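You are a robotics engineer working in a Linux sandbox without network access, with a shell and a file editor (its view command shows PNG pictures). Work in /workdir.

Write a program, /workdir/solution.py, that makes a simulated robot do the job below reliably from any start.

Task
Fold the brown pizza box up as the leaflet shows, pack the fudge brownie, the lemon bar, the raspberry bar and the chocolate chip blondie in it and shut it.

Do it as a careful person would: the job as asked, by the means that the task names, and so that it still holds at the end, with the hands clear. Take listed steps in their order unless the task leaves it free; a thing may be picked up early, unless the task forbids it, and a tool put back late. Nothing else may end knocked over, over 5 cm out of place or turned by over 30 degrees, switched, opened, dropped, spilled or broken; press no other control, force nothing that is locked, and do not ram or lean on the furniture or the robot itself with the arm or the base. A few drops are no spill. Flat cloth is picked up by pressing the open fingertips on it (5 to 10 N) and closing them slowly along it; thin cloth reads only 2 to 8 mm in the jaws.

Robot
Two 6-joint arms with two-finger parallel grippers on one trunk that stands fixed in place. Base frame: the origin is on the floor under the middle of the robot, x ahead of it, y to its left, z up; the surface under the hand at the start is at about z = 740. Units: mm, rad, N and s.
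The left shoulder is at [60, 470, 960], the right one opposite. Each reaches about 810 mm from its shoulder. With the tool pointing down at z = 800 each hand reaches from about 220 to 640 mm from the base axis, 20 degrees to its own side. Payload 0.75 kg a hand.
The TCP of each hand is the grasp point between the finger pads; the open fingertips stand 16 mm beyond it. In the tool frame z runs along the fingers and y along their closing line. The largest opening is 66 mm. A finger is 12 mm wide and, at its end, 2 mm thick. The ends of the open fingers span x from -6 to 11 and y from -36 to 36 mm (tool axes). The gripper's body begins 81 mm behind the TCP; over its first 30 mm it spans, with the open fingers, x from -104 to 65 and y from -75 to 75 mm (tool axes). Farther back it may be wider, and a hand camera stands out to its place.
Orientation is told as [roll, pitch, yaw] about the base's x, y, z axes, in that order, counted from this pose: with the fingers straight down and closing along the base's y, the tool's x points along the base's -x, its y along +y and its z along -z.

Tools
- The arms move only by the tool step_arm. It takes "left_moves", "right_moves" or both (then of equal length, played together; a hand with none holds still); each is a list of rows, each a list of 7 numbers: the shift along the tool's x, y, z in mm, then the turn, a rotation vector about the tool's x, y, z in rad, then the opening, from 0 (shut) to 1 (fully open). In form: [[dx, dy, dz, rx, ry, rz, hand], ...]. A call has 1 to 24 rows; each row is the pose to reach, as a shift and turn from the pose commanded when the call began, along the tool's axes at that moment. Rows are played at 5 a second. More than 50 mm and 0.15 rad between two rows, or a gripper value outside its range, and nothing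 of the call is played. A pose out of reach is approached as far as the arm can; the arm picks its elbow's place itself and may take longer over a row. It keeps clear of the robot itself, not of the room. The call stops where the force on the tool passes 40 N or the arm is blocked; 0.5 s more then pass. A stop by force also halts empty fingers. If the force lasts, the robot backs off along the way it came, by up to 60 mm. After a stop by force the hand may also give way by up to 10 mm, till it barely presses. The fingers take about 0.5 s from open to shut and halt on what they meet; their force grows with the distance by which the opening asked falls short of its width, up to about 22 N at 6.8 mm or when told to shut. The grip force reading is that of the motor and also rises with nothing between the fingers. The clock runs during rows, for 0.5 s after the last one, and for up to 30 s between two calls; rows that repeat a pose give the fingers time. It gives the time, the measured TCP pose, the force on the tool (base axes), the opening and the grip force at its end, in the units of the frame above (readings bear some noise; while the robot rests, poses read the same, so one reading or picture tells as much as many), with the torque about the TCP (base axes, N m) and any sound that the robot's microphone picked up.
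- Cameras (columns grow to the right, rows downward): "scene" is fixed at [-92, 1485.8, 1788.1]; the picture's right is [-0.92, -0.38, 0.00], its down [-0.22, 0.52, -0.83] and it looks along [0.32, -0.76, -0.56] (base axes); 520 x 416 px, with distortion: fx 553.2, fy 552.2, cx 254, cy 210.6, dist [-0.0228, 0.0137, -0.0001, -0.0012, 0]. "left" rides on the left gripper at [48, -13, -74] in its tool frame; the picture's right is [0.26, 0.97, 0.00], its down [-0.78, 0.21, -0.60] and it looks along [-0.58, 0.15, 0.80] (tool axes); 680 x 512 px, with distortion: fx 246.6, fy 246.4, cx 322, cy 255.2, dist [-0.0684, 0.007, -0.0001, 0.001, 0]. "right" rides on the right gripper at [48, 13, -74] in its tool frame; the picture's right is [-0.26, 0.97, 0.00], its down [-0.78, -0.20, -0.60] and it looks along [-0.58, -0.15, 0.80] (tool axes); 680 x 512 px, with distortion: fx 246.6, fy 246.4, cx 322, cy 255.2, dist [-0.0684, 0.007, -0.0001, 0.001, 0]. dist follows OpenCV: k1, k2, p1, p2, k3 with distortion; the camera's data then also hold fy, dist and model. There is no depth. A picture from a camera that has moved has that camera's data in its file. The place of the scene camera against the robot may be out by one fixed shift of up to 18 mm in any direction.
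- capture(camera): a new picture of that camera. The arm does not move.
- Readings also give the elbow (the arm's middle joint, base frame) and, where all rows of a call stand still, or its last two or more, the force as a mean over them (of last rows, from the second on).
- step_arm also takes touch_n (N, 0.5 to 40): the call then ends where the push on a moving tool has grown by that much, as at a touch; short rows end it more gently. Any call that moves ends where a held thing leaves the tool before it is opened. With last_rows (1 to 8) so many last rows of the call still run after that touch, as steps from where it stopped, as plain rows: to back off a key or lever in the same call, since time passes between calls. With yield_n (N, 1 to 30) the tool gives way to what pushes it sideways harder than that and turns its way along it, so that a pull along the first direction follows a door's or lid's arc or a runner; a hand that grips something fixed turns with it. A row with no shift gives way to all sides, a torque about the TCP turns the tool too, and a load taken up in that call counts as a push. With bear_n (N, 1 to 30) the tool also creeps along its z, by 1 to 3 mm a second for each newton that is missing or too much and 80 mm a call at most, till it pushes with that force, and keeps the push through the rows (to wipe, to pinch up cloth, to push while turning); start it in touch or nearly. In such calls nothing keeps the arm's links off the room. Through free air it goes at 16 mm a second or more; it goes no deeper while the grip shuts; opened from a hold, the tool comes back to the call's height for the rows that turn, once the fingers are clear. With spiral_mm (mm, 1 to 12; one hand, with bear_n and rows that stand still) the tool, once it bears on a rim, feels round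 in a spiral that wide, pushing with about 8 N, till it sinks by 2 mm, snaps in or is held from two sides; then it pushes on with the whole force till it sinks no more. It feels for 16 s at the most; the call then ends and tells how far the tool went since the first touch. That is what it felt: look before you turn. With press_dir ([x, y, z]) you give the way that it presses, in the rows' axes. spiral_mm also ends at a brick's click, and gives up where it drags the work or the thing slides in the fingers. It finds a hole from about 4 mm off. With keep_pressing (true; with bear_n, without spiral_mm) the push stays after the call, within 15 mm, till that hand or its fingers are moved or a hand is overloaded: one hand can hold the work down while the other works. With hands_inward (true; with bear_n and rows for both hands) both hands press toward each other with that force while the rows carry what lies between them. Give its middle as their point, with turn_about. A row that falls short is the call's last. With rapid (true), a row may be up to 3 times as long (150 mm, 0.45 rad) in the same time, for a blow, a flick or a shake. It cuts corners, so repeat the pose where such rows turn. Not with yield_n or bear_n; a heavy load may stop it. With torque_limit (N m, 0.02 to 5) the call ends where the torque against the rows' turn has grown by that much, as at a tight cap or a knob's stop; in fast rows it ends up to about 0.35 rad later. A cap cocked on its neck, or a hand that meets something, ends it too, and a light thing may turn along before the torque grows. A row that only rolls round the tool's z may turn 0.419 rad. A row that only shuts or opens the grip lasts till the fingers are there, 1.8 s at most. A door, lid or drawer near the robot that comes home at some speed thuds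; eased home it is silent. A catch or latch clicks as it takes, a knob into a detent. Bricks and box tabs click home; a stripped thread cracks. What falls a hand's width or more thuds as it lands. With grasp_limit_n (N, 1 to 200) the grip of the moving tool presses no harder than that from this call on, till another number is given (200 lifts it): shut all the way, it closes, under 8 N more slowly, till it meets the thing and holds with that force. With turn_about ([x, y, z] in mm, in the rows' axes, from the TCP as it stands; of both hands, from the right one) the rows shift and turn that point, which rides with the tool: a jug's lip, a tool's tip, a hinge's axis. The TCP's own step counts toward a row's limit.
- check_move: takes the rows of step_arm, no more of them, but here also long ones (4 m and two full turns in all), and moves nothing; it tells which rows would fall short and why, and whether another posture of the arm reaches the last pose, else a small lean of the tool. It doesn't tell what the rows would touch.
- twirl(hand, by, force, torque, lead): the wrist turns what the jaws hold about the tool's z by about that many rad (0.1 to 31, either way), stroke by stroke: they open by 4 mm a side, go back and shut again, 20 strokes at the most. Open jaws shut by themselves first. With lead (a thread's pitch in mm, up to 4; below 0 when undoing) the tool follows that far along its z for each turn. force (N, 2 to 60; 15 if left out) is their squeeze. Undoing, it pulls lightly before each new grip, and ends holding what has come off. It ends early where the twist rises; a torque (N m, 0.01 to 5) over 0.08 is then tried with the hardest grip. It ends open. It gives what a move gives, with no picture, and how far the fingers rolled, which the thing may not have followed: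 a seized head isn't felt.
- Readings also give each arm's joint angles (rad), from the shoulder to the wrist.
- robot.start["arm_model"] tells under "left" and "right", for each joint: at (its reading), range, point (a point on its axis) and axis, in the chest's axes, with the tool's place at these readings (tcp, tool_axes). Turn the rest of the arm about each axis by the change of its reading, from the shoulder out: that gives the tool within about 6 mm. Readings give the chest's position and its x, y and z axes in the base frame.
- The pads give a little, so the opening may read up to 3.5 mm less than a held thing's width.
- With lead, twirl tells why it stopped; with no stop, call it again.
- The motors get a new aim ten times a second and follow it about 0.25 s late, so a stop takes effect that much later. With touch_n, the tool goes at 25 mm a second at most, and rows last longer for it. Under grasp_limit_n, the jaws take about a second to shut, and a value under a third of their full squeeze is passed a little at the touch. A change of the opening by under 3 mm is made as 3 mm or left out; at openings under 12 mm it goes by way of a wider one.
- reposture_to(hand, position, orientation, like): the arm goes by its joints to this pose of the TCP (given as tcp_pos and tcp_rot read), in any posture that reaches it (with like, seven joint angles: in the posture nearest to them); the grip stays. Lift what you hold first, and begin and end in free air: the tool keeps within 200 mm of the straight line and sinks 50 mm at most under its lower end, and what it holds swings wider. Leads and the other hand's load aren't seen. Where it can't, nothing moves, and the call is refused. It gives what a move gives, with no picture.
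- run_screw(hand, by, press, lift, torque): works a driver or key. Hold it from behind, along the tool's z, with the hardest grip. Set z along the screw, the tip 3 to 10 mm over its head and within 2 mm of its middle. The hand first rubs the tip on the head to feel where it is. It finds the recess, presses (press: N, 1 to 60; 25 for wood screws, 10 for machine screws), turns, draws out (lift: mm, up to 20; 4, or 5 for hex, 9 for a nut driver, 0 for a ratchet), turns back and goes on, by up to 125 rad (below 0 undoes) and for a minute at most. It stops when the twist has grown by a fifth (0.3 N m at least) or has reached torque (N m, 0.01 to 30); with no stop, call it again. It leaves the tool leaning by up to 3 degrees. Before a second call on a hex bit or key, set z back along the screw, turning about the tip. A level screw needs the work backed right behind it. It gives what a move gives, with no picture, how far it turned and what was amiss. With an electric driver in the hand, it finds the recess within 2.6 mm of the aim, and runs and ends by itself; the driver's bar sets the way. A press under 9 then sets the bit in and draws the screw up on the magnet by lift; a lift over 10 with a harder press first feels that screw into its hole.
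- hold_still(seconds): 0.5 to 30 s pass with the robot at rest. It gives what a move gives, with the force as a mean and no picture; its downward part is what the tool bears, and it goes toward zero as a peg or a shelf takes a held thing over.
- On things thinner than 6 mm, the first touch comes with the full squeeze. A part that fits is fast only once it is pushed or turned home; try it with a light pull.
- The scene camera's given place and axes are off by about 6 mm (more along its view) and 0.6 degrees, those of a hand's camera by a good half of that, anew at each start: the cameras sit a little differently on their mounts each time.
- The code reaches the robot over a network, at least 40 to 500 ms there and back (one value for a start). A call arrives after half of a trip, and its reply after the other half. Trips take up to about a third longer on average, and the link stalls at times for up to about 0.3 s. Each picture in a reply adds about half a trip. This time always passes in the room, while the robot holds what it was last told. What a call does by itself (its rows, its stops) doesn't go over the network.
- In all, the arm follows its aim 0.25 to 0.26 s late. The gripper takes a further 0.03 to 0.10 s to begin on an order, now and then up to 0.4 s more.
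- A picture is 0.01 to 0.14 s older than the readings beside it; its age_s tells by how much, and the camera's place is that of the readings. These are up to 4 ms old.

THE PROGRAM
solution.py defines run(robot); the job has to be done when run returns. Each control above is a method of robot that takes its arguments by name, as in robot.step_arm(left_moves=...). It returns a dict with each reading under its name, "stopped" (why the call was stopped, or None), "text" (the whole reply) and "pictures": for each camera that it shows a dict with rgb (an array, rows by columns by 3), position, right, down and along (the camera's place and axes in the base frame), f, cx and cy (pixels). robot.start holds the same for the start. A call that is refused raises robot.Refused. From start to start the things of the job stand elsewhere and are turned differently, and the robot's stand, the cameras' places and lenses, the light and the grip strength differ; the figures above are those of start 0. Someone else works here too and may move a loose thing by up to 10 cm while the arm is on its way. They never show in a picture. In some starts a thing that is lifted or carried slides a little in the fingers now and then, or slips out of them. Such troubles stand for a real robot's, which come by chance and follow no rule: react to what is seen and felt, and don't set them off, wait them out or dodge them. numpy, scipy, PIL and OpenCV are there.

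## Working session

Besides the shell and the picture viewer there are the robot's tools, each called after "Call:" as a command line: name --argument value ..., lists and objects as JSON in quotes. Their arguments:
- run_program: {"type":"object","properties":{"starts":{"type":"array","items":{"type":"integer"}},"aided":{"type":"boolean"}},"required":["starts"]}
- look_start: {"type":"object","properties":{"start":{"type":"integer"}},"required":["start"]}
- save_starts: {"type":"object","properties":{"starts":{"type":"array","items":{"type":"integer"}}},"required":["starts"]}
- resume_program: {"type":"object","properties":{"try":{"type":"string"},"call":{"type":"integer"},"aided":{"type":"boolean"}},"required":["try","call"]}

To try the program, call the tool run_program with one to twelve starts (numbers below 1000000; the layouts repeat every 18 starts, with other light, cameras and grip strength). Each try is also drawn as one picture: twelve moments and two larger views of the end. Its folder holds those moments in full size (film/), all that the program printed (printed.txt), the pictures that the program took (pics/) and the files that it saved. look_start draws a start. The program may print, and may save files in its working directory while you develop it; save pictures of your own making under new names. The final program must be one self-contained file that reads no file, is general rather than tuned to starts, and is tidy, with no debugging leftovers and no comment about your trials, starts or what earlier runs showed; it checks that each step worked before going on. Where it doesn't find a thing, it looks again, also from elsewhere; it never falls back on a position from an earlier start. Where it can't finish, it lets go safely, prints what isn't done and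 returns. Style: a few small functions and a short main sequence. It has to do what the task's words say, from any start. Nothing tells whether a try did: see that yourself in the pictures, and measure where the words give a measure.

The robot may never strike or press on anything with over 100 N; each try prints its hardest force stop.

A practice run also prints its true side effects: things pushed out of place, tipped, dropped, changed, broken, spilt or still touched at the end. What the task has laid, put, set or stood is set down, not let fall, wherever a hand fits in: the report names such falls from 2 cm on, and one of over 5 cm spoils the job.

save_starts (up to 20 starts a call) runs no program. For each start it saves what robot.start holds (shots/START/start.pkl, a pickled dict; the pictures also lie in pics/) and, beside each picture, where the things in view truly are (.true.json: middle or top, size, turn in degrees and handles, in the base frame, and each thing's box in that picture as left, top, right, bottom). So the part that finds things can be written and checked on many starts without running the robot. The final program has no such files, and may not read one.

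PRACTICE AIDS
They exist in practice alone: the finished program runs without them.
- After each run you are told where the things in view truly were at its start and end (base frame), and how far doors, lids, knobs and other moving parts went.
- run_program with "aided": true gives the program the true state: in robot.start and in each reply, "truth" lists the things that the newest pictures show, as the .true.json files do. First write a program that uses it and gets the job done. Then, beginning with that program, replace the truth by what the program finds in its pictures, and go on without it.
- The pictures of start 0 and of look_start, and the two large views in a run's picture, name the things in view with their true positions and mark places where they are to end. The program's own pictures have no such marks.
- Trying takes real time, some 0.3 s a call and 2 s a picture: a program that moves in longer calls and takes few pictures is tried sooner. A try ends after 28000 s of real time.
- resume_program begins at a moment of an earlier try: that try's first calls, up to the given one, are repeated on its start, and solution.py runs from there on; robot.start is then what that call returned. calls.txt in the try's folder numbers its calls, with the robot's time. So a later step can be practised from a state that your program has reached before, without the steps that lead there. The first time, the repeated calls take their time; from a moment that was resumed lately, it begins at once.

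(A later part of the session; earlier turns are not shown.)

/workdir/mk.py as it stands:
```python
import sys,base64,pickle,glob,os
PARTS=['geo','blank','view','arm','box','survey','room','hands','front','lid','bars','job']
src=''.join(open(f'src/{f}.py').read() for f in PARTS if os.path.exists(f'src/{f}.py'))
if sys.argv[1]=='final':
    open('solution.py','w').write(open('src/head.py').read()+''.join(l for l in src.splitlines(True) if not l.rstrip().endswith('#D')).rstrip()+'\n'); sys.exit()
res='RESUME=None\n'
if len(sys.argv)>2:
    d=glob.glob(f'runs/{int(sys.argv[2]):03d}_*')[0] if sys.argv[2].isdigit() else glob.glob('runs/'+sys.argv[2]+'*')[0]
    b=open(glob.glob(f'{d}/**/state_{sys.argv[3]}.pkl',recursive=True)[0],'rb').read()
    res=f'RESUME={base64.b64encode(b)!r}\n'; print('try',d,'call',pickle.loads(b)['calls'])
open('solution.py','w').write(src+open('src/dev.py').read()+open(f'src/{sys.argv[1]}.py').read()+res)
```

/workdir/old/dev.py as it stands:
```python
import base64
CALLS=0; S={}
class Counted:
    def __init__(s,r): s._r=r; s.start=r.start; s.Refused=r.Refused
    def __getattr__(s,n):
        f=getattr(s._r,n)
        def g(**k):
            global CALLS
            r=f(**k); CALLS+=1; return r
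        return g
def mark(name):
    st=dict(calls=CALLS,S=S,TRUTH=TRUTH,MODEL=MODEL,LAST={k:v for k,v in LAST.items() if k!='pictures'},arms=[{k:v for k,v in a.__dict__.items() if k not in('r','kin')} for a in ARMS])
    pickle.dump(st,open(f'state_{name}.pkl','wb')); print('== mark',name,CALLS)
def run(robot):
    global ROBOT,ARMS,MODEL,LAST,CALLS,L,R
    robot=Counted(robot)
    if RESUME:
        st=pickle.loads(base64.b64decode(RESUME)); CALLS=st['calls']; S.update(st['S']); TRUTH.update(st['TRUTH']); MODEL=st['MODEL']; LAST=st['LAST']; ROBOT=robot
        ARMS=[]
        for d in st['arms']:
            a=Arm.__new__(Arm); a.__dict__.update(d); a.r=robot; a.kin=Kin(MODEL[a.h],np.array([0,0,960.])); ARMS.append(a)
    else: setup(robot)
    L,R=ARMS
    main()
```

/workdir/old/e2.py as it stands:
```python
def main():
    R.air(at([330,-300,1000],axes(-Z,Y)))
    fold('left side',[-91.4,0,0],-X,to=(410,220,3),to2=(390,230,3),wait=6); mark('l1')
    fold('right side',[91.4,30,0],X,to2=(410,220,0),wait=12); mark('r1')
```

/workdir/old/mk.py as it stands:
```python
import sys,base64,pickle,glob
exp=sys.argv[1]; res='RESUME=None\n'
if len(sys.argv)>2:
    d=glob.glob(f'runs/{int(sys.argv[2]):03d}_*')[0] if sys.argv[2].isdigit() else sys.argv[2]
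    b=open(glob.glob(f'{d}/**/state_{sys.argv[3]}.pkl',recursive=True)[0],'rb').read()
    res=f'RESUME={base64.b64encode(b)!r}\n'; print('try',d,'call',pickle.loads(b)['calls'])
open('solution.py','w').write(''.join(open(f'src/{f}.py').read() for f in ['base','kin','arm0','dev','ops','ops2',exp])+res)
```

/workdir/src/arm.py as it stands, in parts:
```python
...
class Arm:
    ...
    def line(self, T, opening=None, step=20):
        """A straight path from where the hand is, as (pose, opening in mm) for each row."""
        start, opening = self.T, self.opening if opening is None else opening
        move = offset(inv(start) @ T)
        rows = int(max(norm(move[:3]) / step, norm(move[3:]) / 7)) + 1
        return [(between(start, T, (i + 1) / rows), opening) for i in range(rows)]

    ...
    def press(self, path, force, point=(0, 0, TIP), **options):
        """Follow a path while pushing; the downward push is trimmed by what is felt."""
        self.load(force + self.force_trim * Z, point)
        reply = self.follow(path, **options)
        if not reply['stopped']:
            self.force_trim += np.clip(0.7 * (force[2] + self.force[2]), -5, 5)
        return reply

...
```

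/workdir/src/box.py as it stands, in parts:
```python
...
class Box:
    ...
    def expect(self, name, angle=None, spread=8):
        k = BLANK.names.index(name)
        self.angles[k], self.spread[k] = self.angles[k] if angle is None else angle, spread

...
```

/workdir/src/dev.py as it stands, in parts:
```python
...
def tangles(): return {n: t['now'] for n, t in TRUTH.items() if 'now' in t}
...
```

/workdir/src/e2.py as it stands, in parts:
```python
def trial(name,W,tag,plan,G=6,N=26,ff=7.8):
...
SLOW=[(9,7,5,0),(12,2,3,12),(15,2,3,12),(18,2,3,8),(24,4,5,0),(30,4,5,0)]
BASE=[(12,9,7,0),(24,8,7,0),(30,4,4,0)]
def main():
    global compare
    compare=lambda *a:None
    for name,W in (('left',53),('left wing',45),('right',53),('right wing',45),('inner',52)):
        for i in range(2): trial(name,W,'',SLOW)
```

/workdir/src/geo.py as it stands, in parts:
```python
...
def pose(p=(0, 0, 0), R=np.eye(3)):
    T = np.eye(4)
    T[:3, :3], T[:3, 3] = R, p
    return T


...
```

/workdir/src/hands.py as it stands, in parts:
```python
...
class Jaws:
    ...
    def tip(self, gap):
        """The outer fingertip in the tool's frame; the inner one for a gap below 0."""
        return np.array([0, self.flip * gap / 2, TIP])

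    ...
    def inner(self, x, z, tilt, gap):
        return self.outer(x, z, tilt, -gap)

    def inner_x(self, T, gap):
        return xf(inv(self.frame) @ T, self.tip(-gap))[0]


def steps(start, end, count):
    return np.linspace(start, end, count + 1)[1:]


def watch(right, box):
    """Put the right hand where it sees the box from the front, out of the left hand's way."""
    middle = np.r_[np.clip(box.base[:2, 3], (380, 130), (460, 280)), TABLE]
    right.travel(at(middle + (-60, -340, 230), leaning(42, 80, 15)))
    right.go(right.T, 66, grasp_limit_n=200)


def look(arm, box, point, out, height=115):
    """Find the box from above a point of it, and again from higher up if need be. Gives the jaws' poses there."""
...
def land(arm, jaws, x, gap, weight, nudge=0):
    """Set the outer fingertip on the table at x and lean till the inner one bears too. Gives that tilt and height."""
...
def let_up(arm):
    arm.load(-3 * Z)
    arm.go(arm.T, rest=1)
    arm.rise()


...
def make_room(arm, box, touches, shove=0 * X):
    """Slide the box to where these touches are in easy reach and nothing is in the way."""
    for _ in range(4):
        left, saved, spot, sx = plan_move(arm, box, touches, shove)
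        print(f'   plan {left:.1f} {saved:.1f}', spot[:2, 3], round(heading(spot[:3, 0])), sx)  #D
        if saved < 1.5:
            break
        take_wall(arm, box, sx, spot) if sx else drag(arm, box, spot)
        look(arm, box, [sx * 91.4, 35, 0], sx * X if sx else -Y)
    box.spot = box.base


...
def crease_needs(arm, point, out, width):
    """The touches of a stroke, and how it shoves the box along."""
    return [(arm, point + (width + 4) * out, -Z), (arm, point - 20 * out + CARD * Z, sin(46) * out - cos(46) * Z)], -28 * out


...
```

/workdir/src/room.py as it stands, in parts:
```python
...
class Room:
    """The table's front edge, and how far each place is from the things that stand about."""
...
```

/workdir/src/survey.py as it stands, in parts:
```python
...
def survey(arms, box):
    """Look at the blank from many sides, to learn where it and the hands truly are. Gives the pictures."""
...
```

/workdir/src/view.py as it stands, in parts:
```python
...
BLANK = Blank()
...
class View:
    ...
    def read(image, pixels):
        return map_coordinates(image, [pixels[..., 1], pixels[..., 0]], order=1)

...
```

```bash
cd /workdir && python - <<'E'
s=open('src/e2.py').read()
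s=s.replace("for name,W in (('left',53),('left wing',45),('right',53),('right wing',45),('inner',52)):","for name,W in (('left',53),('left wing',45),('right',53),('inner',52)):").replace("for i in range(2): trial(name,W,'',SLOW)","for i in range(4): trial(name,W,'',MID)")
s=s.replace("def main","MID=[(14,9,4,0),(22,5,3,0),(30,4,3,0)]\ndef main")
open('src/e2.py','w').write(s)
E
python mk.py e2 085_start3 d; cat old/ops2.py | head -220
```

```text
try runs/085_start3 call 66
HOME=np.array([405.,200.])
def stroke(A,name,hinge,out,W,th,peak,w=None,wait=0,N=26,G=6,a_end=None,axial=False,last=None):
    B=boxpose(); O,f=frame(A,B,hinge,out); o=B[:3,:3]@out; ax=np.cross(o,Z); H=B@pose(hinge,np.c_[out,np.cross(Z,out),Z])
    nudge=12 if w else 0; w=w or W*cos(th)+1.35*sin(th); b=min(66-w-3,W-3 if th>12 else 12,8 if nudge else 99); g=min(66,w+b+4); phi=180-peak
    a_end=a_end or (35 if b>45 else 40 if b>30 else 46)
    g_end=(b*sin(phi)+1.35*(1-cos(phi)))/sin(a_end+phi) if peak>90+a_end else (b-W*cos(phi))*cos(a_end)+W*sin(phi)*sin(a_end)+1
    a,z=land(A,O,f,ax,w-4 if nudge else g-b,g,N if th<40 else 18,nudge); log=[]; pt=(0,-30*f,TIP); shift=0
    x=xf(inv(H)@A.T,(0,-f*g/2,TIP))[0]
    def note(): truth(quiet=True); log.append(f'a{a:.0f}:{now(name):.0f},g{A.gap:.0f},F{A.F@o:.0f}/{A.F[2]:.0f}')
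    folded=th>40
    if not folded:
        push(A,[(A.T,max(g_end,w+b-14)/66)]*7,-N*Z,(0,0,TIP),grasp_limit_n=G); x=xf(inv(H)@A.T,(0,-f*A.gap/2,TIP))[0]; g0=A.gap
        for a2,dx in ((a,6),(12,9),(24,8),(36,3),(a_end,2)):
            t=np.linspace(0,1,8 if a2!=a else 4)[1:]; d=A.gap
            push(A,[(O(x-dx*u,z,a+(a2-a)*u,d,-1),max(g_end,d-14)/66) for u in t],-N*Z-0.3*N*o,pt); a=a2; x-=dx; shift+=dx; note()
            if A.gap<g0-11: folded=True; break
    if folded:
        k0=np.array([a,A.gap]); k1=np.array([a_end,g_end]); km=np.array([max(a,0.8*a_end),0.75*k0[1]+0.25*g_end])
        for k in (km,(km+k1)/2,k1):
            push(A,[(O(x,z,u,d,-1),d/66) for u,d in np.linspace(k0,k,7)[1:]],-20*Z,pt,grasp_limit_n=14); k0=k; a=k[0]; note()
        if last:
            push(A,[(O(x,z,u,d,-1),d/66) for u,d in np.linspace((a,A.gap),last,9)[1:]],-22*Z,pt); a=last[0]
            push(A,[(O(x,z,a,A.gap,-1),max(last[1]-6,0)/66)]*3,-22*Z,pt,grasp_limit_n=10); note(); st('last')
        if wait: ROBOT.hold_still(seconds=wait)
    k0=np.array([a,A.gap]); k1=np.array([25 if folded else min(a,36),66])
    A.extra[:]=0; push(A,[(O(x,z,u,d,-1),d/66) for u,d in np.linspace(k0,k1,10 if folded else 4)[1:]],-10*Z,pt); a=k1[0]; note()
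    back=np.r_[HOME-B[:2,3],0]+shift*o; back*=min(1,50/norm(back))
    if norm(back)>8: push(A,A.line(pose(back)@A.T,v=7),-12*Z+5*back/norm(back),pt)
    A.load=(-3*Z,pt); A.go(A.T,hold=1); A.load=None
    if axial: A.go(A.T@pose([0,0,-30]),v=8); A.air(A.T@pose([0,0,-70]),v=14)
    else: rise(A,75)
    print('  stroke',f'b{b:.0f}',*log); st('rest')
def over(A,hinge,out):
    O,f=frame(A,boxpose(),hinge,out); A.air(O(10,115,0,0),g=1); look()
def crease(A,name,hinge,out,W,goal,peak,wait=25,extra=lambda:0):
    for i in range(7):
        over(A,hinge,out); th=now(name)+extra()
        if th>goal: return
        stroke(A,name,hinge,out,W,th,peak,wait=wait if th>40 or peak<145 else 0)
def front3(A):
    hinge=[0,-96.5,0]
    for i in range(4):
        over(A,[0,-115,0],-Y); psi=now('front wall')
        if psi>48: return
        if i==3 or i>1 and psi<5: raise RuntimeError('front')
        w=53.2*cos(psi)+max(0,6.6*cos(psi+now('wall top')))+1.35
        stroke(A,'front wall',hinge,-Y,60,psi,94,w=w,wait=25,a_end=46 if psi<15 else 38,axial=psi>15)
def square(A,sx,to=None):
    hinge=[sx*91.4,0,0]; out=sx*X; over(A,hinge,out); B=boxpose(); O,f=frame(A,B,hinge,out)
    A.air(O(4,70,0,0),g=50/66); A.air(O(4,24,0,0),v=12)
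    A.go(O(-2,24,5,0),g=0,hold=5,grasp_limit_n=8); A.go(O(-2,23,5,0),hold=1); st('square')
    if to: slide(A,B,place(B,*to))
    A.go(A.T,g=0.4,hold=1); rise(A,70)
def roll(A,r=41,x0=48):
    hinge=[x0,-96.5,0]
    O,f=frame(A,boxpose(),hinge,-Y); A.air(O(20,160,0,0),g=1,grasp_limit_n=200); look(); st('look')
    B=boxpose(); O,f=frame(A,B,hinge,-Y); psi,up=now('front wall'),now('inner wall')+now('wall top')
    p=chain(psi,up,r+2); n=np.array([sin(psi+up),-cos(psi+up)]); a=-20
    A.air(O(*(p+12*n+[0,35]),a,62,-1),g=62/66); A.sync(); A.air(O(*(p+8*n),a,62,-1),v=10)
    k0=(*(p+8*n),a,62); pt=(0,-24*f,TIP)
    keys=[(*(p+n),a,62),(2,77,a,62),(-13,70,a,60),(-28,63,a,49),(-41,57,-15,46),(-52,48,-6,42),(-47,38,0,37),(-41,31,0,30),(-34,24,0,23),(-27,17,0,16),(-21,12,0,9)]
    for i,k1 in enumerate(keys):
        if i and k1[1]>keys[0][1]-3: continue
        A.load=(-(0,0,1,1,2,2,2,3,3,3,3)[i]*Z,pt)
        A.follow([(O(x,z,a,g,-1),g/66) for x,z,a,g in np.linspace(k0,k1,6)[1:]]); k0=k1; st(f'{k1[1]:.0f}')
        if A.F[2]>22: raise RuntimeError('blocked')
    A.go(A.T,g=0,hold=5); st('hold')
def lean(A,p,tilt,yaw=None,local=(0,0,TIP)):
    d=-toward(A,p) if yaw is None else np.array([cos(yaw),sin(yaw),0]); z=d*sin(tilt)-Z*cos(tilt)
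    return at(p,axes(z,np.cross(Z,d)),local)
def seat(yaw=62):
    look(); B=boxpose(); P=lambda y,z: lean(R,xf(B,[-68,-96.5+y,z]),60,yaw=TRUTH["box"]["yaw"]+yaw,local=(11,0,TIP))
    R.air(P(-60,170),g=0); R.sync(); R.air(P(-20,90)); R.air(P(20,72),v=12); st('near',R); see('right',True); see('scene',True)
    L.go(L.T,g=0,hold=3,grasp_limit_n=10)
    R.go(P(20,55),v=3); R.extra=np.zeros(3); st('touch',R)
    for N in (10,18,24,29,33):
        for i in range(2): push(R,[(P(20,55),0)]*3,-N*Z,(15,0,0))
        st(f'N{N}',R)
        if now('wall top')>80: break
    R.load=None; R.go(P(20,75),v=4); R.air(P(-60,170)); st('R off')
    L.load=None; L.go(L.T,g=1,hold=2); st('open'); rise(L,90); look(); st('free')
def carry(A,to):
    hinge=[-91.4,20,0]; over(A,hinge,-X); B=boxpose(); O,f=frame(A,B,hinge,-X)
    A.air(O(0,70,0,0),g=40/66); A.air(O(0,28,0,0),v=12); A.go(A.T,g=0,hold=4,grasp_limit_n=10)
    slide(A,B,place(B,*to)); A.go(A.T,g=0.5,hold=1); rise(A,70)
def lidpt(beta,theta,rho,off=0,x=0):
    p=beta+theta; return np.array([x,96.7+53*cos(beta)+rho*cos(p)+off*sin(p),1.35+53*sin(beta)+rho*sin(p)-off*cos(p)])
def pin(point,N=15,turn_by=-24,tilt=64):
    B=boxpose(); p=xf(B,point); d=-toward(R,p); yaw=np.degrees(np.arctan2(d[1],d[0]))+turn_by; d=np.array([cos(yaw),sin(yaw),0])
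    P=lambda s,z: lean(R,p+s*d+z*Z,tilt,yaw=yaw,local=(11,0,TIP))
    travel(R,P(-20,90)); R.air(P(0,45),g=0); R.air(P(16,14),v=20); R.go(P(16,-2),v=3); R.extra=np.zeros(3)
    for i in range(2): push(R,[(P(16,-4),0)]*3,-N*Z,(15,0,0))
    st('pin',R); return P
def unpin(P):
    R.load=None; R.go(P(16,14),v=5); R.air(P(-20,60)); R.air(P(-110,140))
def sweep_ear(A,sx,sy,start,peak=155,wait=25):
    B=boxpose(); c=np.array([sx*91.4,sy*93.3,0]); Rt=lean(A,xf(B,c),5)[:3,:3]
    P=lambda a,z: at(xf(B,c+42*(sy*Y*cos(a)-sx*X*sin(a))+z*Z),Rt,(2,0,TIP))
    A.air(P(start-30,100),g=0,grasp_limit_n=200); A.sync(); A.air(P(start-30,32),v=15)
    A.follow([(P(a,32),0) for a in np.arange(start-30,peak-13,6)]+[(P(peak-14,32),0)]*2); st('in'); ROBOT.hold_still(seconds=wait)
    A.follow([(P(a,32),0) for a in np.arange(peak-14,60,-10)]); rise(A,70); st('free')
def lift_lid(A,top=72,rho=90):
    h=[-85.6,149.7+rho,0]; over(A,h,-X); B=boxpose(); O,f=frame(A,B,h,-X); th=now('lid')
    A.air(O(0,70,0,0),g=40/66); A.sync(); A.air(O(0,22,0,0),v=12); A.go(A.T,g=0,hold=5,grasp_limit_n=8); T=A.T
    def at_angle(b): return pose(xf(B,lidpt(b,0,rho,-29))-xf(B,lidpt(0,0,rho,-29)))@T
    H=lambda b: about(xf(at_angle(b),(0,0,8)),B[:3,0],b*0.5)@at_angle(b)
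    for a,b in ((0,30),(30,top),(top,42)):
        A.follow([(H(u),0) for u in np.linspace(a,b,10)[1:]]); st(f'lift{b}')
        if b==top: ROBOT.hold_still(seconds=10)
    A.go(A.T,g=0.4,hold=1); A.air(A.T@pose([0,0,-70]),v=15); st('free')
def pusher(A,B,beta,theta,rho,z=0):
    p=beta+theta; q=lidpt(beta,theta,rho,2)
    if p<112: e=lidpt(beta,theta,183,1.4); q=np.array([0,max(e[1]+2+22*0.31,q[1] if p>90 else 0),e[2]-22])
    return at(xf(B,q+z*Z),B[:3,:3]@axes(-Z,Y),(0,0,TIP))
def sweep(A,B,keys,**k):
    for k0,k1 in zip(keys,keys[1:]):
        n=int(np.abs(np.subtract(k1,k0)[:2]).max()/3)+3
        A.follow([(pusher(A,B,*u),0) for u in np.linspace(k0,k1,n)[1:]],**k); st(str(k1[:2]))
def travel(A,T):
    sols=[A.kin.ik(T,q) for q in [A.q]+[[np.arctan2(*(-toward(A,T[:3,3]))[1::-1]),0.5,1,a,b,-a] for a in(-1.2,0,1.2) for b in(-0.6,0.8)]]
    q=min((q for q,e in sols if e<0.5),key=lambda q:np.abs(q[3])+np.abs(q[5])+0.1*np.abs(q-A.q).sum())
    A.load=None; A.lean=np.sign(q-A.q); A.q=q; A.cmd=A.aim(q,A.lean); A.sync(); print('travel',q.round(2).tolist(),A.err()); A.learn()
def flappt(beta,theta,flap,r,x=0):
    p=beta+theta+flap; return lidpt(beta,theta,182.1,0,x)+[0,r*cos(p)+2.5*sin(p),r*sin(p)-2.5*cos(p)]
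def poke(B,p,tilt):
    z=B[:3,:3]@[0,sin(tilt),-cos(tilt)]; return at(xf(B,p),axes(z,POKE[0]*Z),(2,0,TIP))
POKE=[1]
def tuck(r=24):
    look(); B=boxpose(); b,t,f=now('back wall'),now('lid'),now('lid flap')
    back=lambda y,z: at(xf(B,[0,y,z]),B[:3,:3]@axes([0,-sin(32),-cos(32)],Y),(0,0,TIP))
    L.air(back(130,250)); L.air(back(135,120)); L.air(back(125,34),v=20); st('behind')
    travel(R,poke(B,flappt(b,t,f,r)+[0,-10,40],50)); R.air(poke(B,flappt(b,t,f,r)+[0,0,6],50),v=10); st('near',R)
    keys=[(b,t,f,50,125),(b,t+8,f+3,50,118),(86,62,f+8,56,110),(90,66,78,62,104),(90,70,100,62,102),(90,75,100,62,102),(90,80,99,62,102)]
    for k0,k1 in zip(keys,keys[1:]):
        ks=np.linspace(k0,k1,7)[1:]
        play({R:[(poke(B,flappt(*k[:3],r),k[3]),0) for k in ks],L:[(back(k[4],34),0) for k in ks]}); st(str(k1[:3]),R)
    see('scene',True); mark('t1')
    R.go(poke(B,[0,-108,66],62),v=5); st('let',R); R.air(poke(B,[0,-108,112],62),v=15); R.air(poke(B,[0,-72,108],62),v=15)
    for z in (80,66,57,53): R.go(poke(B,[0,-72,z],62),v=4); st(f'z{z}',R)
    ROBOT.hold_still(seconds=10); R.air(poke(B,[0,-90,120],62),v=8); st('up',R); L.air(back(130,34),v=8); rise(L,120); st('free')
    ROBOT.hold_still(seconds=30); see('scene',True); st('later')
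def lidgrip(B,beta,theta,tilt,rho=50,gap=57,back=0):
    Rt=B[:3,:3]@axes([0,-sin(tilt),-cos(tilt)],Y); return at(xf(B,lidpt(beta,theta,rho,1.5+back)),Rt,(0,-gap/2-2,TIP))
def close_lid(r=23):
    see('scene',True); B=boxpose(); b,t,f=now('back wall'),now('lid'),now('lid flap'); g=57/66
    L.air(pose([0,50,0])@L.T); L.air(pose([0,50,60])@L.T,g=g)
    travel(L,pose([0,90,70])@lidgrip(B,b,t,58)); L.air(lidgrip(B,b,t,58,back=15),v=15); st('behind'); see('scene',True)
    keys=[(b,t,58),(70,t+5,52),(90,28,50),(90,50,44),(90,66,36)]
    for k0,k1 in zip(keys,keys[1:]):
        L.follow([(lidgrip(B,*k),g) for k in np.linspace(k0,k1,9)[1:]]); st(str(k1))
    see('scene',True); st('66'); mark('t0')
    R.air(poke(B,[0,-140,45],60),v=15); R.air(poke(B,flappt(90,66,f,r)+[0,-45,12],60),v=15); R.air(poke(B,flappt(90,66,f,r)+[0,-4,6],60),v=10); st('near',R)
    keys=[(66,f,36),(66,80,36),(66,104,36),(73,102,31),(80,99,27)]
    for k0,k1 in zip(keys,keys[1:]):
        ks=np.linspace(k0,k1,6)[1:]
        play({R:[(poke(B,flappt(90,k[0],k[1],r),62),0) for k in ks],L:[(lidgrip(B,90,k[0],k[2]),g) for k in ks]}); st(str(k1),R)
    see('scene',True); mark('t1')
    R.go(poke(B,[0,-112,70],62),v=5); st('let',R); R.air(poke(B,[0,-112,112],62),v=15); R.air(poke(B,[0,-70,108],62),v=15)
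    L.follow([(lidgrip(B,90,*k),g) for k in np.linspace((80,27),(90,22),6)[1:]]); st('L90')
    for z in (75,62,55): R.go(poke(B,[0,-70,z],62),v=4); st(f'z{z}',R)
    ROBOT.hold_still(seconds=20); L.air(L.T@pose([0,0,-50]),g=1,v=6); st('L off'); rise(L,100); R.air(poke(B,[0,-90,120],62),v=6); st('up',R)
    see('scene',True); ROBOT.hold_still(seconds=30); see('scene',True); st('later')
def hook(B,x,y,z,gap,tilt=60,finger=-1):
    return at(xf(B,[x,y,z]),B[:3,:3]@axes([0,sin(tilt),-cos(tilt)],Z),(2,finger*gap/2,TIP))
def fs(tag):
    truth(quiet=True); f,t,i=now('front wall'),now('wall top'),now('inner wall'); B=boxpose()
    tab=chain(f,0,0)*0+np.array([0,1.35])+sum(l*np.array([cos(d),sin(d)]) for l,d in((53.2,f),(6.6,f+t),(55,f+t+i)))
    print(f'{tag:8s}',f,t,i,'tab',tab,'box',TRUTH['box']['centre'],TRUTH['box']['yaw'],TRUTH['box']['tilt'],'Rtip',xf(inv(B)@R.read,(0,0,TIP))[1:],'RF',R.F.round(),'LF',L.F.round(),'gap',L.gap)
def settle(A,T,g=None,tol=1.0,**k):
    for i in range(4):
        A.air(T,g,**k); e=xf(A.read,(0,0,TIP))-xf(T,(0,0,TIP)); print('   settle',e)
        if norm(e)<tol: break
def wall_up(xr=-60,xl=52):
    over(L,[xr,10,0],-Y); B=boxpose(); psi=now('front wall'); st('look')
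    O,f=frame(L,B,[xr,10,2.7],-Y)
    L.air(O(0,60,0,0),g=0,grasp_limit_n=200); L.sync(); L.air(O(0,8,0,0),v=15); L.go(O(0,2,0,0),v=4); L.extra=np.zeros(3)
    for i in range(2): push(L,[(O(0,0,0,0),0)]*2,-16*Z,(0,0,TIP))
    fs('pinned'); H=lambda y,z,t=64: hook(B,xr,y,z,0,t); Yb=B[:3,1]
    R.air(R.T,g=0,grasp_limit_n=200); travel(R,H(-190,80)); settle(R,H(-150,40),v=15); fs('near')
    for y,z in ((-125,40),(-110,44),(-98,46)): R.go(H(y,z),v=3); fs(f'y{y}')
    ROBOT.hold_still(seconds=10)
    R.go(H(-101,56,67),v=3); settle(R,H(-100,68,69),v=3,tol=1.5); fs('above'); R.go(H(-90,68,69),v=3); fs('in'); R.go(H(-81,67,69),v=3); fs('in')
    if R.F@Yb<-18: return
    R.extra=np.zeros(3); mark('v')
    for N in (8,16,23,29,32):
        push(R,[(H(-81,62,69),0)]*3,-N*Z+0.3*N*Yb,(0,0,5)); fs(f'N{N}')
    if now('front wall')<85: return
    L.load=None; L.go(O(0,12,0,0),v=4); L.air(O(0,100,0,0),g=50/66); fs('unpinned'); see('scene',True); mark('u')
    O,f=frame(L,B,[xl,-96.5,0],-Y); pt=(0,-20*f,TIP)
    L.air(O(4,100,0,50)); look(); O,f=frame(L,boxpose(),[xl,-96.5,0],-Y); L.air(O(4,80,0,50),v=10); k0=(4,80,50)
    for k1 in [(4,62,50),(3,50,48),(3,40,43),(2.5,30,37),(2,20,24),(2,15,16),(2,15,13),(2,15,10),(2,15,7)]:
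        L.load=(-2*Z,pt); L.follow([(O(x,z,0,d),d/66) for x,z,d in np.linspace(k0,k1,6)[1:]],grasp_limit_n=14); k0=k1; fs(f'{k1[1]} {k1[2]}')
        if 'click' in LAST['text']: break
        push(R,[(H(-81,60,69),0)]*2,-32*Z+8*Yb,(0,0,5))
        if 'click' in LAST['text']: break
    fs('end'); R.load=None; R.go(H(-81,80,69),v=4); R.air(H(-190,130)); fs('R off')
    L.load=None; L.go(L.T,g=1,hold=2); fs('open'); rise(L,90); look(); st('free')
```

Call:
resume_program --try "runs/085_start3" --call 66 --aided true

```text
start 3: the program ran to its end; ended at 489 s after 271 calls; force stops 0; side effects: none; picture: runs/087_start3/film.png
truly, at the start (base frame, mm): brown pizza box middle [510.0, 313.0, 741.0], turned -3.0 degrees; fudge brownie middle [438.0, -100.0, 754.0], turned -56.0 degrees; brown pizza box inside top [510.0, 314.0, 743.0], turned -3.0 degrees; lemon bar middle [477.0, -164.0, 754.0], turned -58.0 degrees; raspberry bar middle [532.0, -43.0, 754.0], turned -60.0 degrees; chocolate chip blondie middle [571.0, -107.0, 754.0], turned -62.0 degrees; brown pizza box left front ear middle [385.0, 197.0, 741.0], turned to -0.0 degrees (shut 90.0, open 0.0); brown pizza box left side middle [392.0, 320.0, 741.0], turned to 0.0 degrees (shut 90.0, open 0.0); brown pizza box front wall middle [503.0, 190.0, 741.0], turned to -0.0 degrees (shut 90.0, open 0.0); brown pizza box wall top middle [501.0, 160.0, 741.0], turned to -0.0 degrees (shut 90.0, open 0.0); brown pizza box inner wall middle [499.0, 130.0, 741.0], turned to -0.0 degrees (shut 90.0, open 0.0); small baking sheet middle [505.0, -103.0, 746.0], turned -59.0 degrees; air vent middle [460.0, -295.0, 751.0], turned -90.0 degrees; handle ring middle [375.0, -350.0, 757.0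], turned -90.0 degrees; brown pizza box left back ear middle [400.0, 442.0, 741.0], turned to 0.0 degrees (shut 90.0, open 0.0); bottle nipple middle [450.0, -380.0, 758.0], turned -90.0 degrees
truly, at the end (base frame, mm): brown pizza box middle [455.0, 293.0, 742.0], turned -5.0 degrees; fudge brownie middle [438.0, -100.0, 754.0], turned -56.0 degrees; brown pizza box inside top [455.0, 295.0, 743.0], turned -5.0 degrees; lemon bar middle [477.0, -164.0, 754.0], turned -58.0 degrees; raspberry bar middle [532.0, -43.0, 754.0], turned -60.0 degrees; chocolate chip blondie middle [571.0, -107.0, 754.0], turned -62.0 degrees; brown pizza box inner wall middle [441.0, 112.0, 748.0], turned to 11.9 degrees (shut 90.0, open 0.0); brown pizza box wall top middle [443.0, 141.0, 742.0], turned to 2.1 degrees (shut 90.0, open 0.0); brown pizza box front wall middle [446.0, 171.0, 742.0], turned to -0.0 degrees (shut 90.0, open 0.0); brown pizza box right front ear middle [562.0, 162.0, 748.0], turned to 0.0 degrees (shut 90.0, open 0.0); brown pizza box left front ear middle [328.0, 181.0, 742.0], turned to 0.0 degrees (shut 90.0, open 0.0); brown pizza box right side middle [572.0, 284.0, 748.0], turned to 14.8 degrees (shut 90.0, open 0.0); brown pizza box left side middle [338.0, 303.0, 742.0], turned to 0.1 degrees (shut 90.0, open 0.0); small baking sheet middle [505.0, -103.0, 746.0], turned -59.0 degrees; brown pizza box back wall middle [465.0, 416.0, 741.0], turned to 0.0 degrees (shut 90.0, open 0.0); air vent middle [460.0, -295.0, 751.0], turned -90.0 degrees
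truly, parts that move: brown pizza box left front ear turns from 90 (shut) to 0 (open) degrees: -0 at the start, -0 to -0 on the way, 0 at the end; brown pizza box left side turns from 90 (shut) to 0 (open) degrees: 0 at the start, 0 to 0.9 on the way, 0.1 at the end; brown pizza box front wall turns from 90 (shut) to 0 (open) degrees: -0 at the start, -0.1 to 0.1 on the way, -0 at the end; brown pizza box wall top turns from 90 (shut) to 0 (open) degrees: -0 at the start, -0 to 16.2 on the way, 2.1 at the end; brown pizza box inner wall turns from 90 (shut) to 0 (open) degrees: -0 at the start, -0 to 35.4 on the way, 11.9 at the end; brown pizza box left back ear turns from 90 (shut) to 0 (open) degrees: 0 at the start, 0 to 0 on the way, 0 at the end; brown pizza box back wall turns from 90 (shut) to 0 (open) degrees: -0 at the start, -0.1 to -0 on the way, 0 at the end; brown pizza box right side turns from 90 (shut) to 0 (open) degrees: 0 at the start, 0 to 39 on the way, 14.8 at the end
left  0.0 t-2.5 a-3:0,F25 a14:0,F18 rest 0.1
left  0.1 t-2.2 a-2:0,F28 a14:0,F19 rest 0.0
left  0.0 t-2.2 a-2:0,F30 a14:0,F17 rest 0.0
left  0.0 t-4.0 a-4:1,F32 a14:0,F15 rest 0.0
left wing  0.0 t-2.5 a-3:0,F26 a14:20,F24 a22:6,F20 rest 5.7
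left wing  5.7 t-2.5 a-3:6,F25 a14:27,F22 a22:37,F27 a30:47,F28 rest 19.6
right  0.0 t-2.5 a-3:1,F26 a14:19,F27 a22:4,F26 rest 3.8
right  3.8 t-2.2 a-2:5,F26 a14:23,F28 a22:32,F26 a30:39,F25 rest 14.8
inner  0.0 t-2.2 a-2:-0,F25 a14:10,F26 a22:14,F25 a30:23,F26 rest 5.2
inner  5.2 t-2.5 a-3:5,F30 a14:16,F26 a22:21,F25 a30:29,F25 rest 8.7
inner  8.7 t-2.2 a-2:9,F28 a14:20,F25 a22:27,F25 a30:35,F26 rest 11.9
```

```bash
cd /workdir && cat > src/e2.py <<'E'
def trial(name,W,tag,plan,N=26,ff=7.8):
    k=BLANK.names.index(name); point,o=np.r_[BLANK.outlines[k][:2].mean(0),0],np.cross(Z,BLANK.axis[k])
    arm=L; jaws=look(arm,box,point,o); out=[]; th=tangles()[name]
    if th>10: return
    tilt,z=land(arm,jaws,W+3,W+15 if W<50 else 66,N); t0=tilt
    arm.press([(arm.T,arm.gap-18)]*7,-N*Z,grasp_limit_n=6); x=jaws.inner_x(arm.T,arm.gap); g0=arm.gap
    for to,push,n,G in [(tilt,6,3,6)]+plan:
        keys=steps((x,tilt),(x-push,to),n)
        arm.press([(jaws.inner(u,z,a,arm.gap),arm.gap-14) for u,a in keys],-N*Z-ff*jaws.out,jaws.tip(-60),grasp_limit_n=G); x,tilt=keys[-1]
        out.append(f'a{tilt:.0f}:{tangles()[name]:.0f},g{arm.gap:.1f},F{arm.force[2]:.0f}')
        if arm.gap<g0-9: break
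    arm.force_trim=0; arm.press([(jaws.inner(x,z,a,g),g) for a,g in steps((tilt,arm.gap),(tilt,66),4)],-10*Z,jaws.tip(-60))
    arm.press(arm.line(pose(24*jaws.out)@arm.T,step=7),-14*Z+5*jaws.out,jaws.tip(-60)); let_up(arm)
    box.expect(name,10,15)
    print(name,tag,f'{th:.1f} t{t0:.1f} g{g0:.1f}',*out,'rest',tangles()[name])
def P(G): return [(0,2,2,7.5),(14,8,6,G),(22,5,4,G),(30,4,4,G)]
def main():
    global compare
    compare=lambda *a:None
    for name,W in (('left',53),('right',53),('left wing',45)):
        for G in (11,11,14): trial(name,W,G,P(G))
E
python mk.py e2 085_start3 d
```

```text
try runs/085_start3 call 66
```

Call:
resume_program --try "runs/085_start3" --call 66 --aided true

```text
start 3: the program ran to its end; ended at 310 s after 153 calls; force stops 0; side effects: none; picture: runs/088_start3/film.png
truly, at the start (base frame, mm): brown pizza box middle [510.0, 313.0, 741.0], turned -3.0 degrees; fudge brownie middle [438.0, -100.0, 754.0], turned -56.0 degrees; brown pizza box inside top [510.0, 314.0, 743.0], turned -3.0 degrees; lemon bar middle [477.0, -164.0, 754.0], turned -58.0 degrees; raspberry bar middle [532.0, -43.0, 754.0], turned -60.0 degrees; chocolate chip blondie middle [571.0, -107.0, 754.0], turned -62.0 degrees; brown pizza box left front ear middle [385.0, 197.0, 741.0], turned to -0.0 degrees (shut 90.0, open 0.0); brown pizza box left side middle [392.0, 320.0, 741.0], turned to 0.0 degrees (shut 90.0, open 0.0); brown pizza box front wall middle [503.0, 190.0, 741.0], turned to -0.0 degrees (shut 90.0, open 0.0); brown pizza box wall top middle [501.0, 160.0, 741.0], turned to -0.0 degrees (shut 90.0, open 0.0); brown pizza box inner wall middle [499.0, 130.0, 741.0], turned to -0.0 degrees (shut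 90.0, open 0.0); small baking sheet middle [505.0, -103.0, 746.0], turned -59.0 degrees; air vent middle [460.0, -295.0, 751.0], turned -90.0 degrees; handle ring middle [375.0, -350.0, 757.0], turned -90.0 degrees; brown pizza box left back ear middle [400.0, 442.0, 741.0], turned to 0.0 degrees (shut 90.0, open 0.0); bottle nipple middle [450.0, -380.0, 758.0], turned -90.0 degrees
truly, at the end (base frame, mm): brown pizza box middle [458.0, 297.0, 742.0], turned -4.0 degrees; fudge brownie middle [438.0, -100.0, 754.0], turned -56.0 degrees; brown pizza box inside top [458.0, 299.0, 743.0], turned -4.0 degrees; raspberry bar middle [532.0, -43.0, 754.0], turned -60.0 degrees; brown pizza box left lid wing middle [370.0, 549.0, 747.0], turned to 15.9 degrees (shut 90.0, open 0.0); brown pizza box lid middle [476.0, 538.0, 741.0], turned to 0.0 degrees (shut 90.0, open 0.0); brown pizza box left back ear middle [350.0, 428.0, 742.0], turned to 0.0 degrees (shut 90.0, open 0.0); brown pizza box lid flap middle [485.0, 651.0, 742.0], turned to 0.1 degrees (shut 90.0, open 0.0); brown pizza box back wall middle [467.0, 420.0, 742.0], turned to -0.0 degrees (shut 90.0, open 0.0); baby shoe middle [416.0, 730.0, 761.0], turned -96.0 degrees; brown pizza box right lid wing middle [584.0, 533.0, 742.0], turned to 0.0 degrees (shut 90.0, open 0.0); small baking sheet middle [505.0, -103.0, 746.0], turned -59.0 degrees; brown pizza box right back ear middle [584.0, 410.0, 748.0], turned to 0.0 degrees (shut 90.0, open 0.0); brown pizza box left side middle [340.0, 306.0, 742.0], turned to 0.1 degrees (shut 90.0, open 0.0); baby shoe middle [416.0, 820.0, 761.0], turned -84.0 degrees; brown pizza box inner wall middle [444.0, 115.0, 742.0], turned to -0.0 degrees (shut 90.0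, open 0.0)
truly, parts that move: brown pizza box left front ear turns from 90 (shut) to 0 (open) degrees: -0 at the start, -0 to 0.1 on the way, 0.1 at the end; brown pizza box left side turns from 90 (shut) to 0 (open) degrees: 0 at the start, 0 to 2.8 on the way, 0.1 at the end; brown pizza box front wall turns from 90 (shut) to 0 (open) degrees: -0 at the start, -0 to 0.1 on the way, 0.1 at the end; brown pizza box wall top turns from 90 (shut) to 0 (open) degrees: -0 at the start, -0 to -0 on the way, -0 at the end; brown pizza box inner wall turns from 90 (shut) to 0 (open) degrees: -0 at the start, -0 to -0 on the way, -0 at the end; brown pizza box left back ear turns from 90 (shut) to 0 (open) degrees: 0 at the start, 0 to 0.1 on the way, 0 at the end; brown pizza box back wall turns from 90 (shut) to 0 (open) degrees: -0 at the start, -0 to -0 on the way, -0 at the end; brown pizza box right side turns from 90 (shut) to 0 (open) degrees: 0 at the start, 0 to 37.4 on the way, 13.5 at the end
left 11 0.0 t-2.5 g61.4 a-3:0,g61.0,F26 a0:3,g60.7,F24 a14:0,g46.0,F20 rest 0.0
left 11 0.0 t-1.9 g62.6 a-2:0,g61.6,F23 a0:2,g61.6,F24 a14:0,g46.5,F18 rest 0.0
left 14 0.0 t-2.5 g61.0 a-3:0,g60.7,F30 a0:3,g59.6,F25 a14:0,g46.0,F22 rest 0.1
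right 11 0.0 t-2.8 g64.2 a-3:1,g61.9,F27 a0:3,g61.4,F27 a14:19,g59.3,F28 a22:3,g42.8,F26 rest 3.4
right 11 3.4 t-2.5 g61.4 a-3:4,g61.2,F26 a0:7,g61.0,F26 a14:23,g59.1,F27 a22:31,g57.0,F26 a30:37,g54.7,F25 rest 13.5
left wing 11 0.0 t-2.8 g55.0 a-3:0,g55.0,F26 a0:4,g54.7,F27 a14:21,g53.6,F25 a22:31,g52.7,F27 a30:40,g51.5,F28 rest 15.9
```

```bash
cd /workdir && python - <<'E'
s=open('src/e2.py').read()
i=s.index('def P(G)')
s=s[:i].replace("{tangles()[name]:.0f},g","{tangles()[name]:.1f},g").replace("if th>10","if th>2")+'''def P(G,push,n=2): return [(a,push,n,G) for a in (0,2,4,6,8,10,12,14,16,18)]
def main():
    global compare
    compare=lambda *a:None
    for name,W in (('left',53),('right',53)):
        for G,push in ((11,1.3),(3,1.3),(6,0),(6,1.3),(6,2.5)): trial(name,W,(G,push),P(G,push))
'''
open('src/e2.py','w').write(s)
E
python mk.py e2 085_start3 d
```

```text
try runs/085_start3 call 66
```

Call:
resume_program --try "runs/085_start3" --call 66 --aided true

```text
start 3: the program ran to its end; ended at 234 s after 112 calls; force stops 1, the hardest at 40 N; side effects: none; picture: runs/089_start3/film.png
truly, at the start (base frame, mm): brown pizza box middle [510.0, 313.0, 741.0], turned -3.0 degrees; fudge brownie middle [438.0, -100.0, 754.0], turned -56.0 degrees; brown pizza box inside top [510.0, 314.0, 743.0], turned -3.0 degrees; lemon bar middle [477.0, -164.0, 754.0], turned -58.0 degrees; raspberry bar middle [532.0, -43.0, 754.0], turned -60.0 degrees; chocolate chip blondie middle [571.0, -107.0, 754.0], turned -62.0 degrees; brown pizza box left front ear middle [385.0, 197.0, 741.0], turned to -0.0 degrees (shut 90.0, open 0.0); brown pizza box left side middle [392.0, 320.0, 741.0], turned to 0.0 degrees (shut 90.0,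 open 0.0); brown pizza box front wall middle [503.0, 190.0, 741.0], turned to -0.0 degrees (shut 90.0, open 0.0); brown pizza box wall top middle [501.0, 160.0, 741.0], turned to -0.0 degrees (shut 90.0, open 0.0); brown pizza box inner wall middle [499.0, 130.0, 741.0], turned to -0.0 degrees (shut 90.0, open 0.0); small baking sheet middle [505.0, -103.0, 746.0], turned -59.0 degrees; air vent middle [460.0, -295.0, 751.0], turned -90.0 degrees; handle ring middle [375.0, -350.0, 757.0], turned -90.0 degrees; brown pizza box left back ear middle [400.0, 442.0, 741.0], turned to 0.0 degrees (shut 90.0, open 0.0); bottle nipple middle [450.0, -380.0, 758.0], turned -90.0 degrees
truly, at the end (base frame, mm): brown pizza box middle [460.0, 295.0, 742.0], turned -4.0 degrees; fudge brownie middle [438.0, -100.0, 754.0], turned -56.0 degrees; brown pizza box inside top [460.0, 296.0, 743.0], turned -4.0 degrees; lemon bar middle [477.0, -164.0, 754.0], turned -58.0 degrees; raspberry bar middle [532.0, -43.0, 754.0], turned -60.0 degrees; chocolate chip blondie middle [571.0, -107.0, 754.0], turned -62.0 degrees; brown pizza box right side middle [578.0, 286.0, 743.0], turned to 4.1 degrees (shut 90.0, open 0.0); brown pizza box right front ear middle [568.0, 164.0, 743.0], turned to 0.0 degrees (shut 90.0, open 0.0); brown pizza box right back ear middle [587.0, 408.0, 743.0], turned to 0.0 degrees (shut 90.0, open 0.0); brown pizza box front wall middle [450.0, 172.0, 742.0], turned to 0.1 degrees (shut 90.0, open 0.0); brown pizza box back wall middle [469.0, 418.0, 742.0], turned to -0.0 degrees (shut 90.0, open 0.0); brown pizza box wall top middle [448.0, 142.0, 742.0], turned to -0.0 degrees (shut 90.0, open 0.0); brown pizza box inner wall middle [446.0, 113.0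, 742.0], turned to -0.0 degrees (shut 90.0, open 0.0); brown pizza box left side middle [342.0, 304.0, 743.0], turned to 3.4 degrees (shut 90.0, open 0.0); small baking sheet middle [505.0, -103.0, 746.0], turned -59.0 degrees; box leaflet middle [831.0, 246.0, 873.0], turned -109.0 degrees
truly, parts that move: brown pizza box left front ear turns from 90 (shut) to 0 (open) degrees: -0 at the start, -0 to -0 on the way, 0 at the end; brown pizza box left side turns from 90 (shut) to 0 (open) degrees: 0 at the start, 0 to 18.6 on the way, 3.4 at the end; brown pizza box front wall turns from 90 (shut) to 0 (open) degrees: -0 at the start, -0 to 0.1 on the way, 0.1 at the end; brown pizza box wall top turns from 90 (shut) to 0 (open) degrees: -0 at the start, -0 to -0 on the way, -0 at the end; brown pizza box inner wall turns from 90 (shut) to 0 (open) degrees: -0 at the start, -0 to -0 on the way, -0 at the end; brown pizza box left back ear turns from 90 (shut) to 0 (open) degrees: 0 at the start, 0 to 0 on the way, 0 at the end; brown pizza box back wall turns from 90 (shut) to 0 (open) degrees: -0 at the start, -0 to -0 on the way, -0 at the end; brown pizza box right side turns from 90 (shut) to 0 (open) degrees: 0 at the start, 0 to 19.6 on the way, 4.1 at the end
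left (11, 1.3) 0.0 t-2.5 g61.6 a-3:0.1,g61.2,F27 a0:2.6,g60.7,F26 a2:5.2,g60.5,F24 a4:7.3,g60.3,F26 a6:9.6,g60.0,F26 a8:12.0,g59.8,F25 a10:13.9,g59.1,F27 a12:0.1,g43.9,F16 rest 0.1
   ! 121 ['stopped in row 2 (left hand): the force on the tool passed its limit at 40 N (the readings are from after the stop); the commanded pose is now the measured one']
left (3, 1.3) 0.1 t-2.2 g62.6 a-2:0.3,g61.9,F25 a0:2.8,g61.6,F25 a2:5.4,g61.4,F26 a4:7.4,g61.4,F26 a6:9.8,g61.4,F26 a8:11.8,g61.2,F25 a10:13.9,g61.0,F27 a12:16.2,g61.0,F25 a14:18.6,g60.7,F27 a16:3.3,g57.3,F8 a18:3.3,g43.2,F8 rest 3.3
right (11, 1.3) 0.0 t-2.2 g62.8 a-2:0.9,g62.3,F25 a0:3.2,g62.1,F26 a2:5.6,g61.9,F25 a4:8.3,g61.9,F26 a6:10.9,g61.6,F28 a8:12.9,g61.4,F25 a10:15.4,g61.4,F26 a12:17.3,g61.0,F26 a14:19.6,g60.7,F26 a16:4.1,g46.7,F31 rest 4.1
```

```bash
cd /workdir && python - <<'E'
s=open('src/e2.py').read()
i=s.index('def P(G')
s=s[:i].replace("out.append(f'a{tilt:.0f}:{tangles()[name]:.1f},g{arm.gap:.1f},F{arm.force[2]:.0f}')","out.append(f'{tangles()[name]:.0f}')").replace("if th>2: return","if th>2: return True").replace("[(tilt,6,3,6)]+plan","[(tilt,6,3,plan[0][3])]+plan")+'''def P(G): return [(8,7,5,G),(13,3,3,G),(18,3,3,G),(24,4,4,G),(30,3,3,G)]
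def main():
    global compare
    views=survey((L,R),box); box.room=Room(views,box); watch(R,box)
    compare=lambda *a:None
    for name,W,sx,Gs in (('left',53,-1,(3,1,3,1,6)),('right',53,1,(1,3,1,3,6))):
        for G in Gs:
            make_room(L,box,*crease_needs(L,sx*91.4*X,sx*X,53))
            if trial(name,W,G,P(G)): break
'''
open('src/e2.py','w').write(s)
E
sed -i "s/^        print(f'   plan/        if saved >= 1.5: print(f'   plan/" src/hands.py
python mk.py e2
```

```text
(no output)
```

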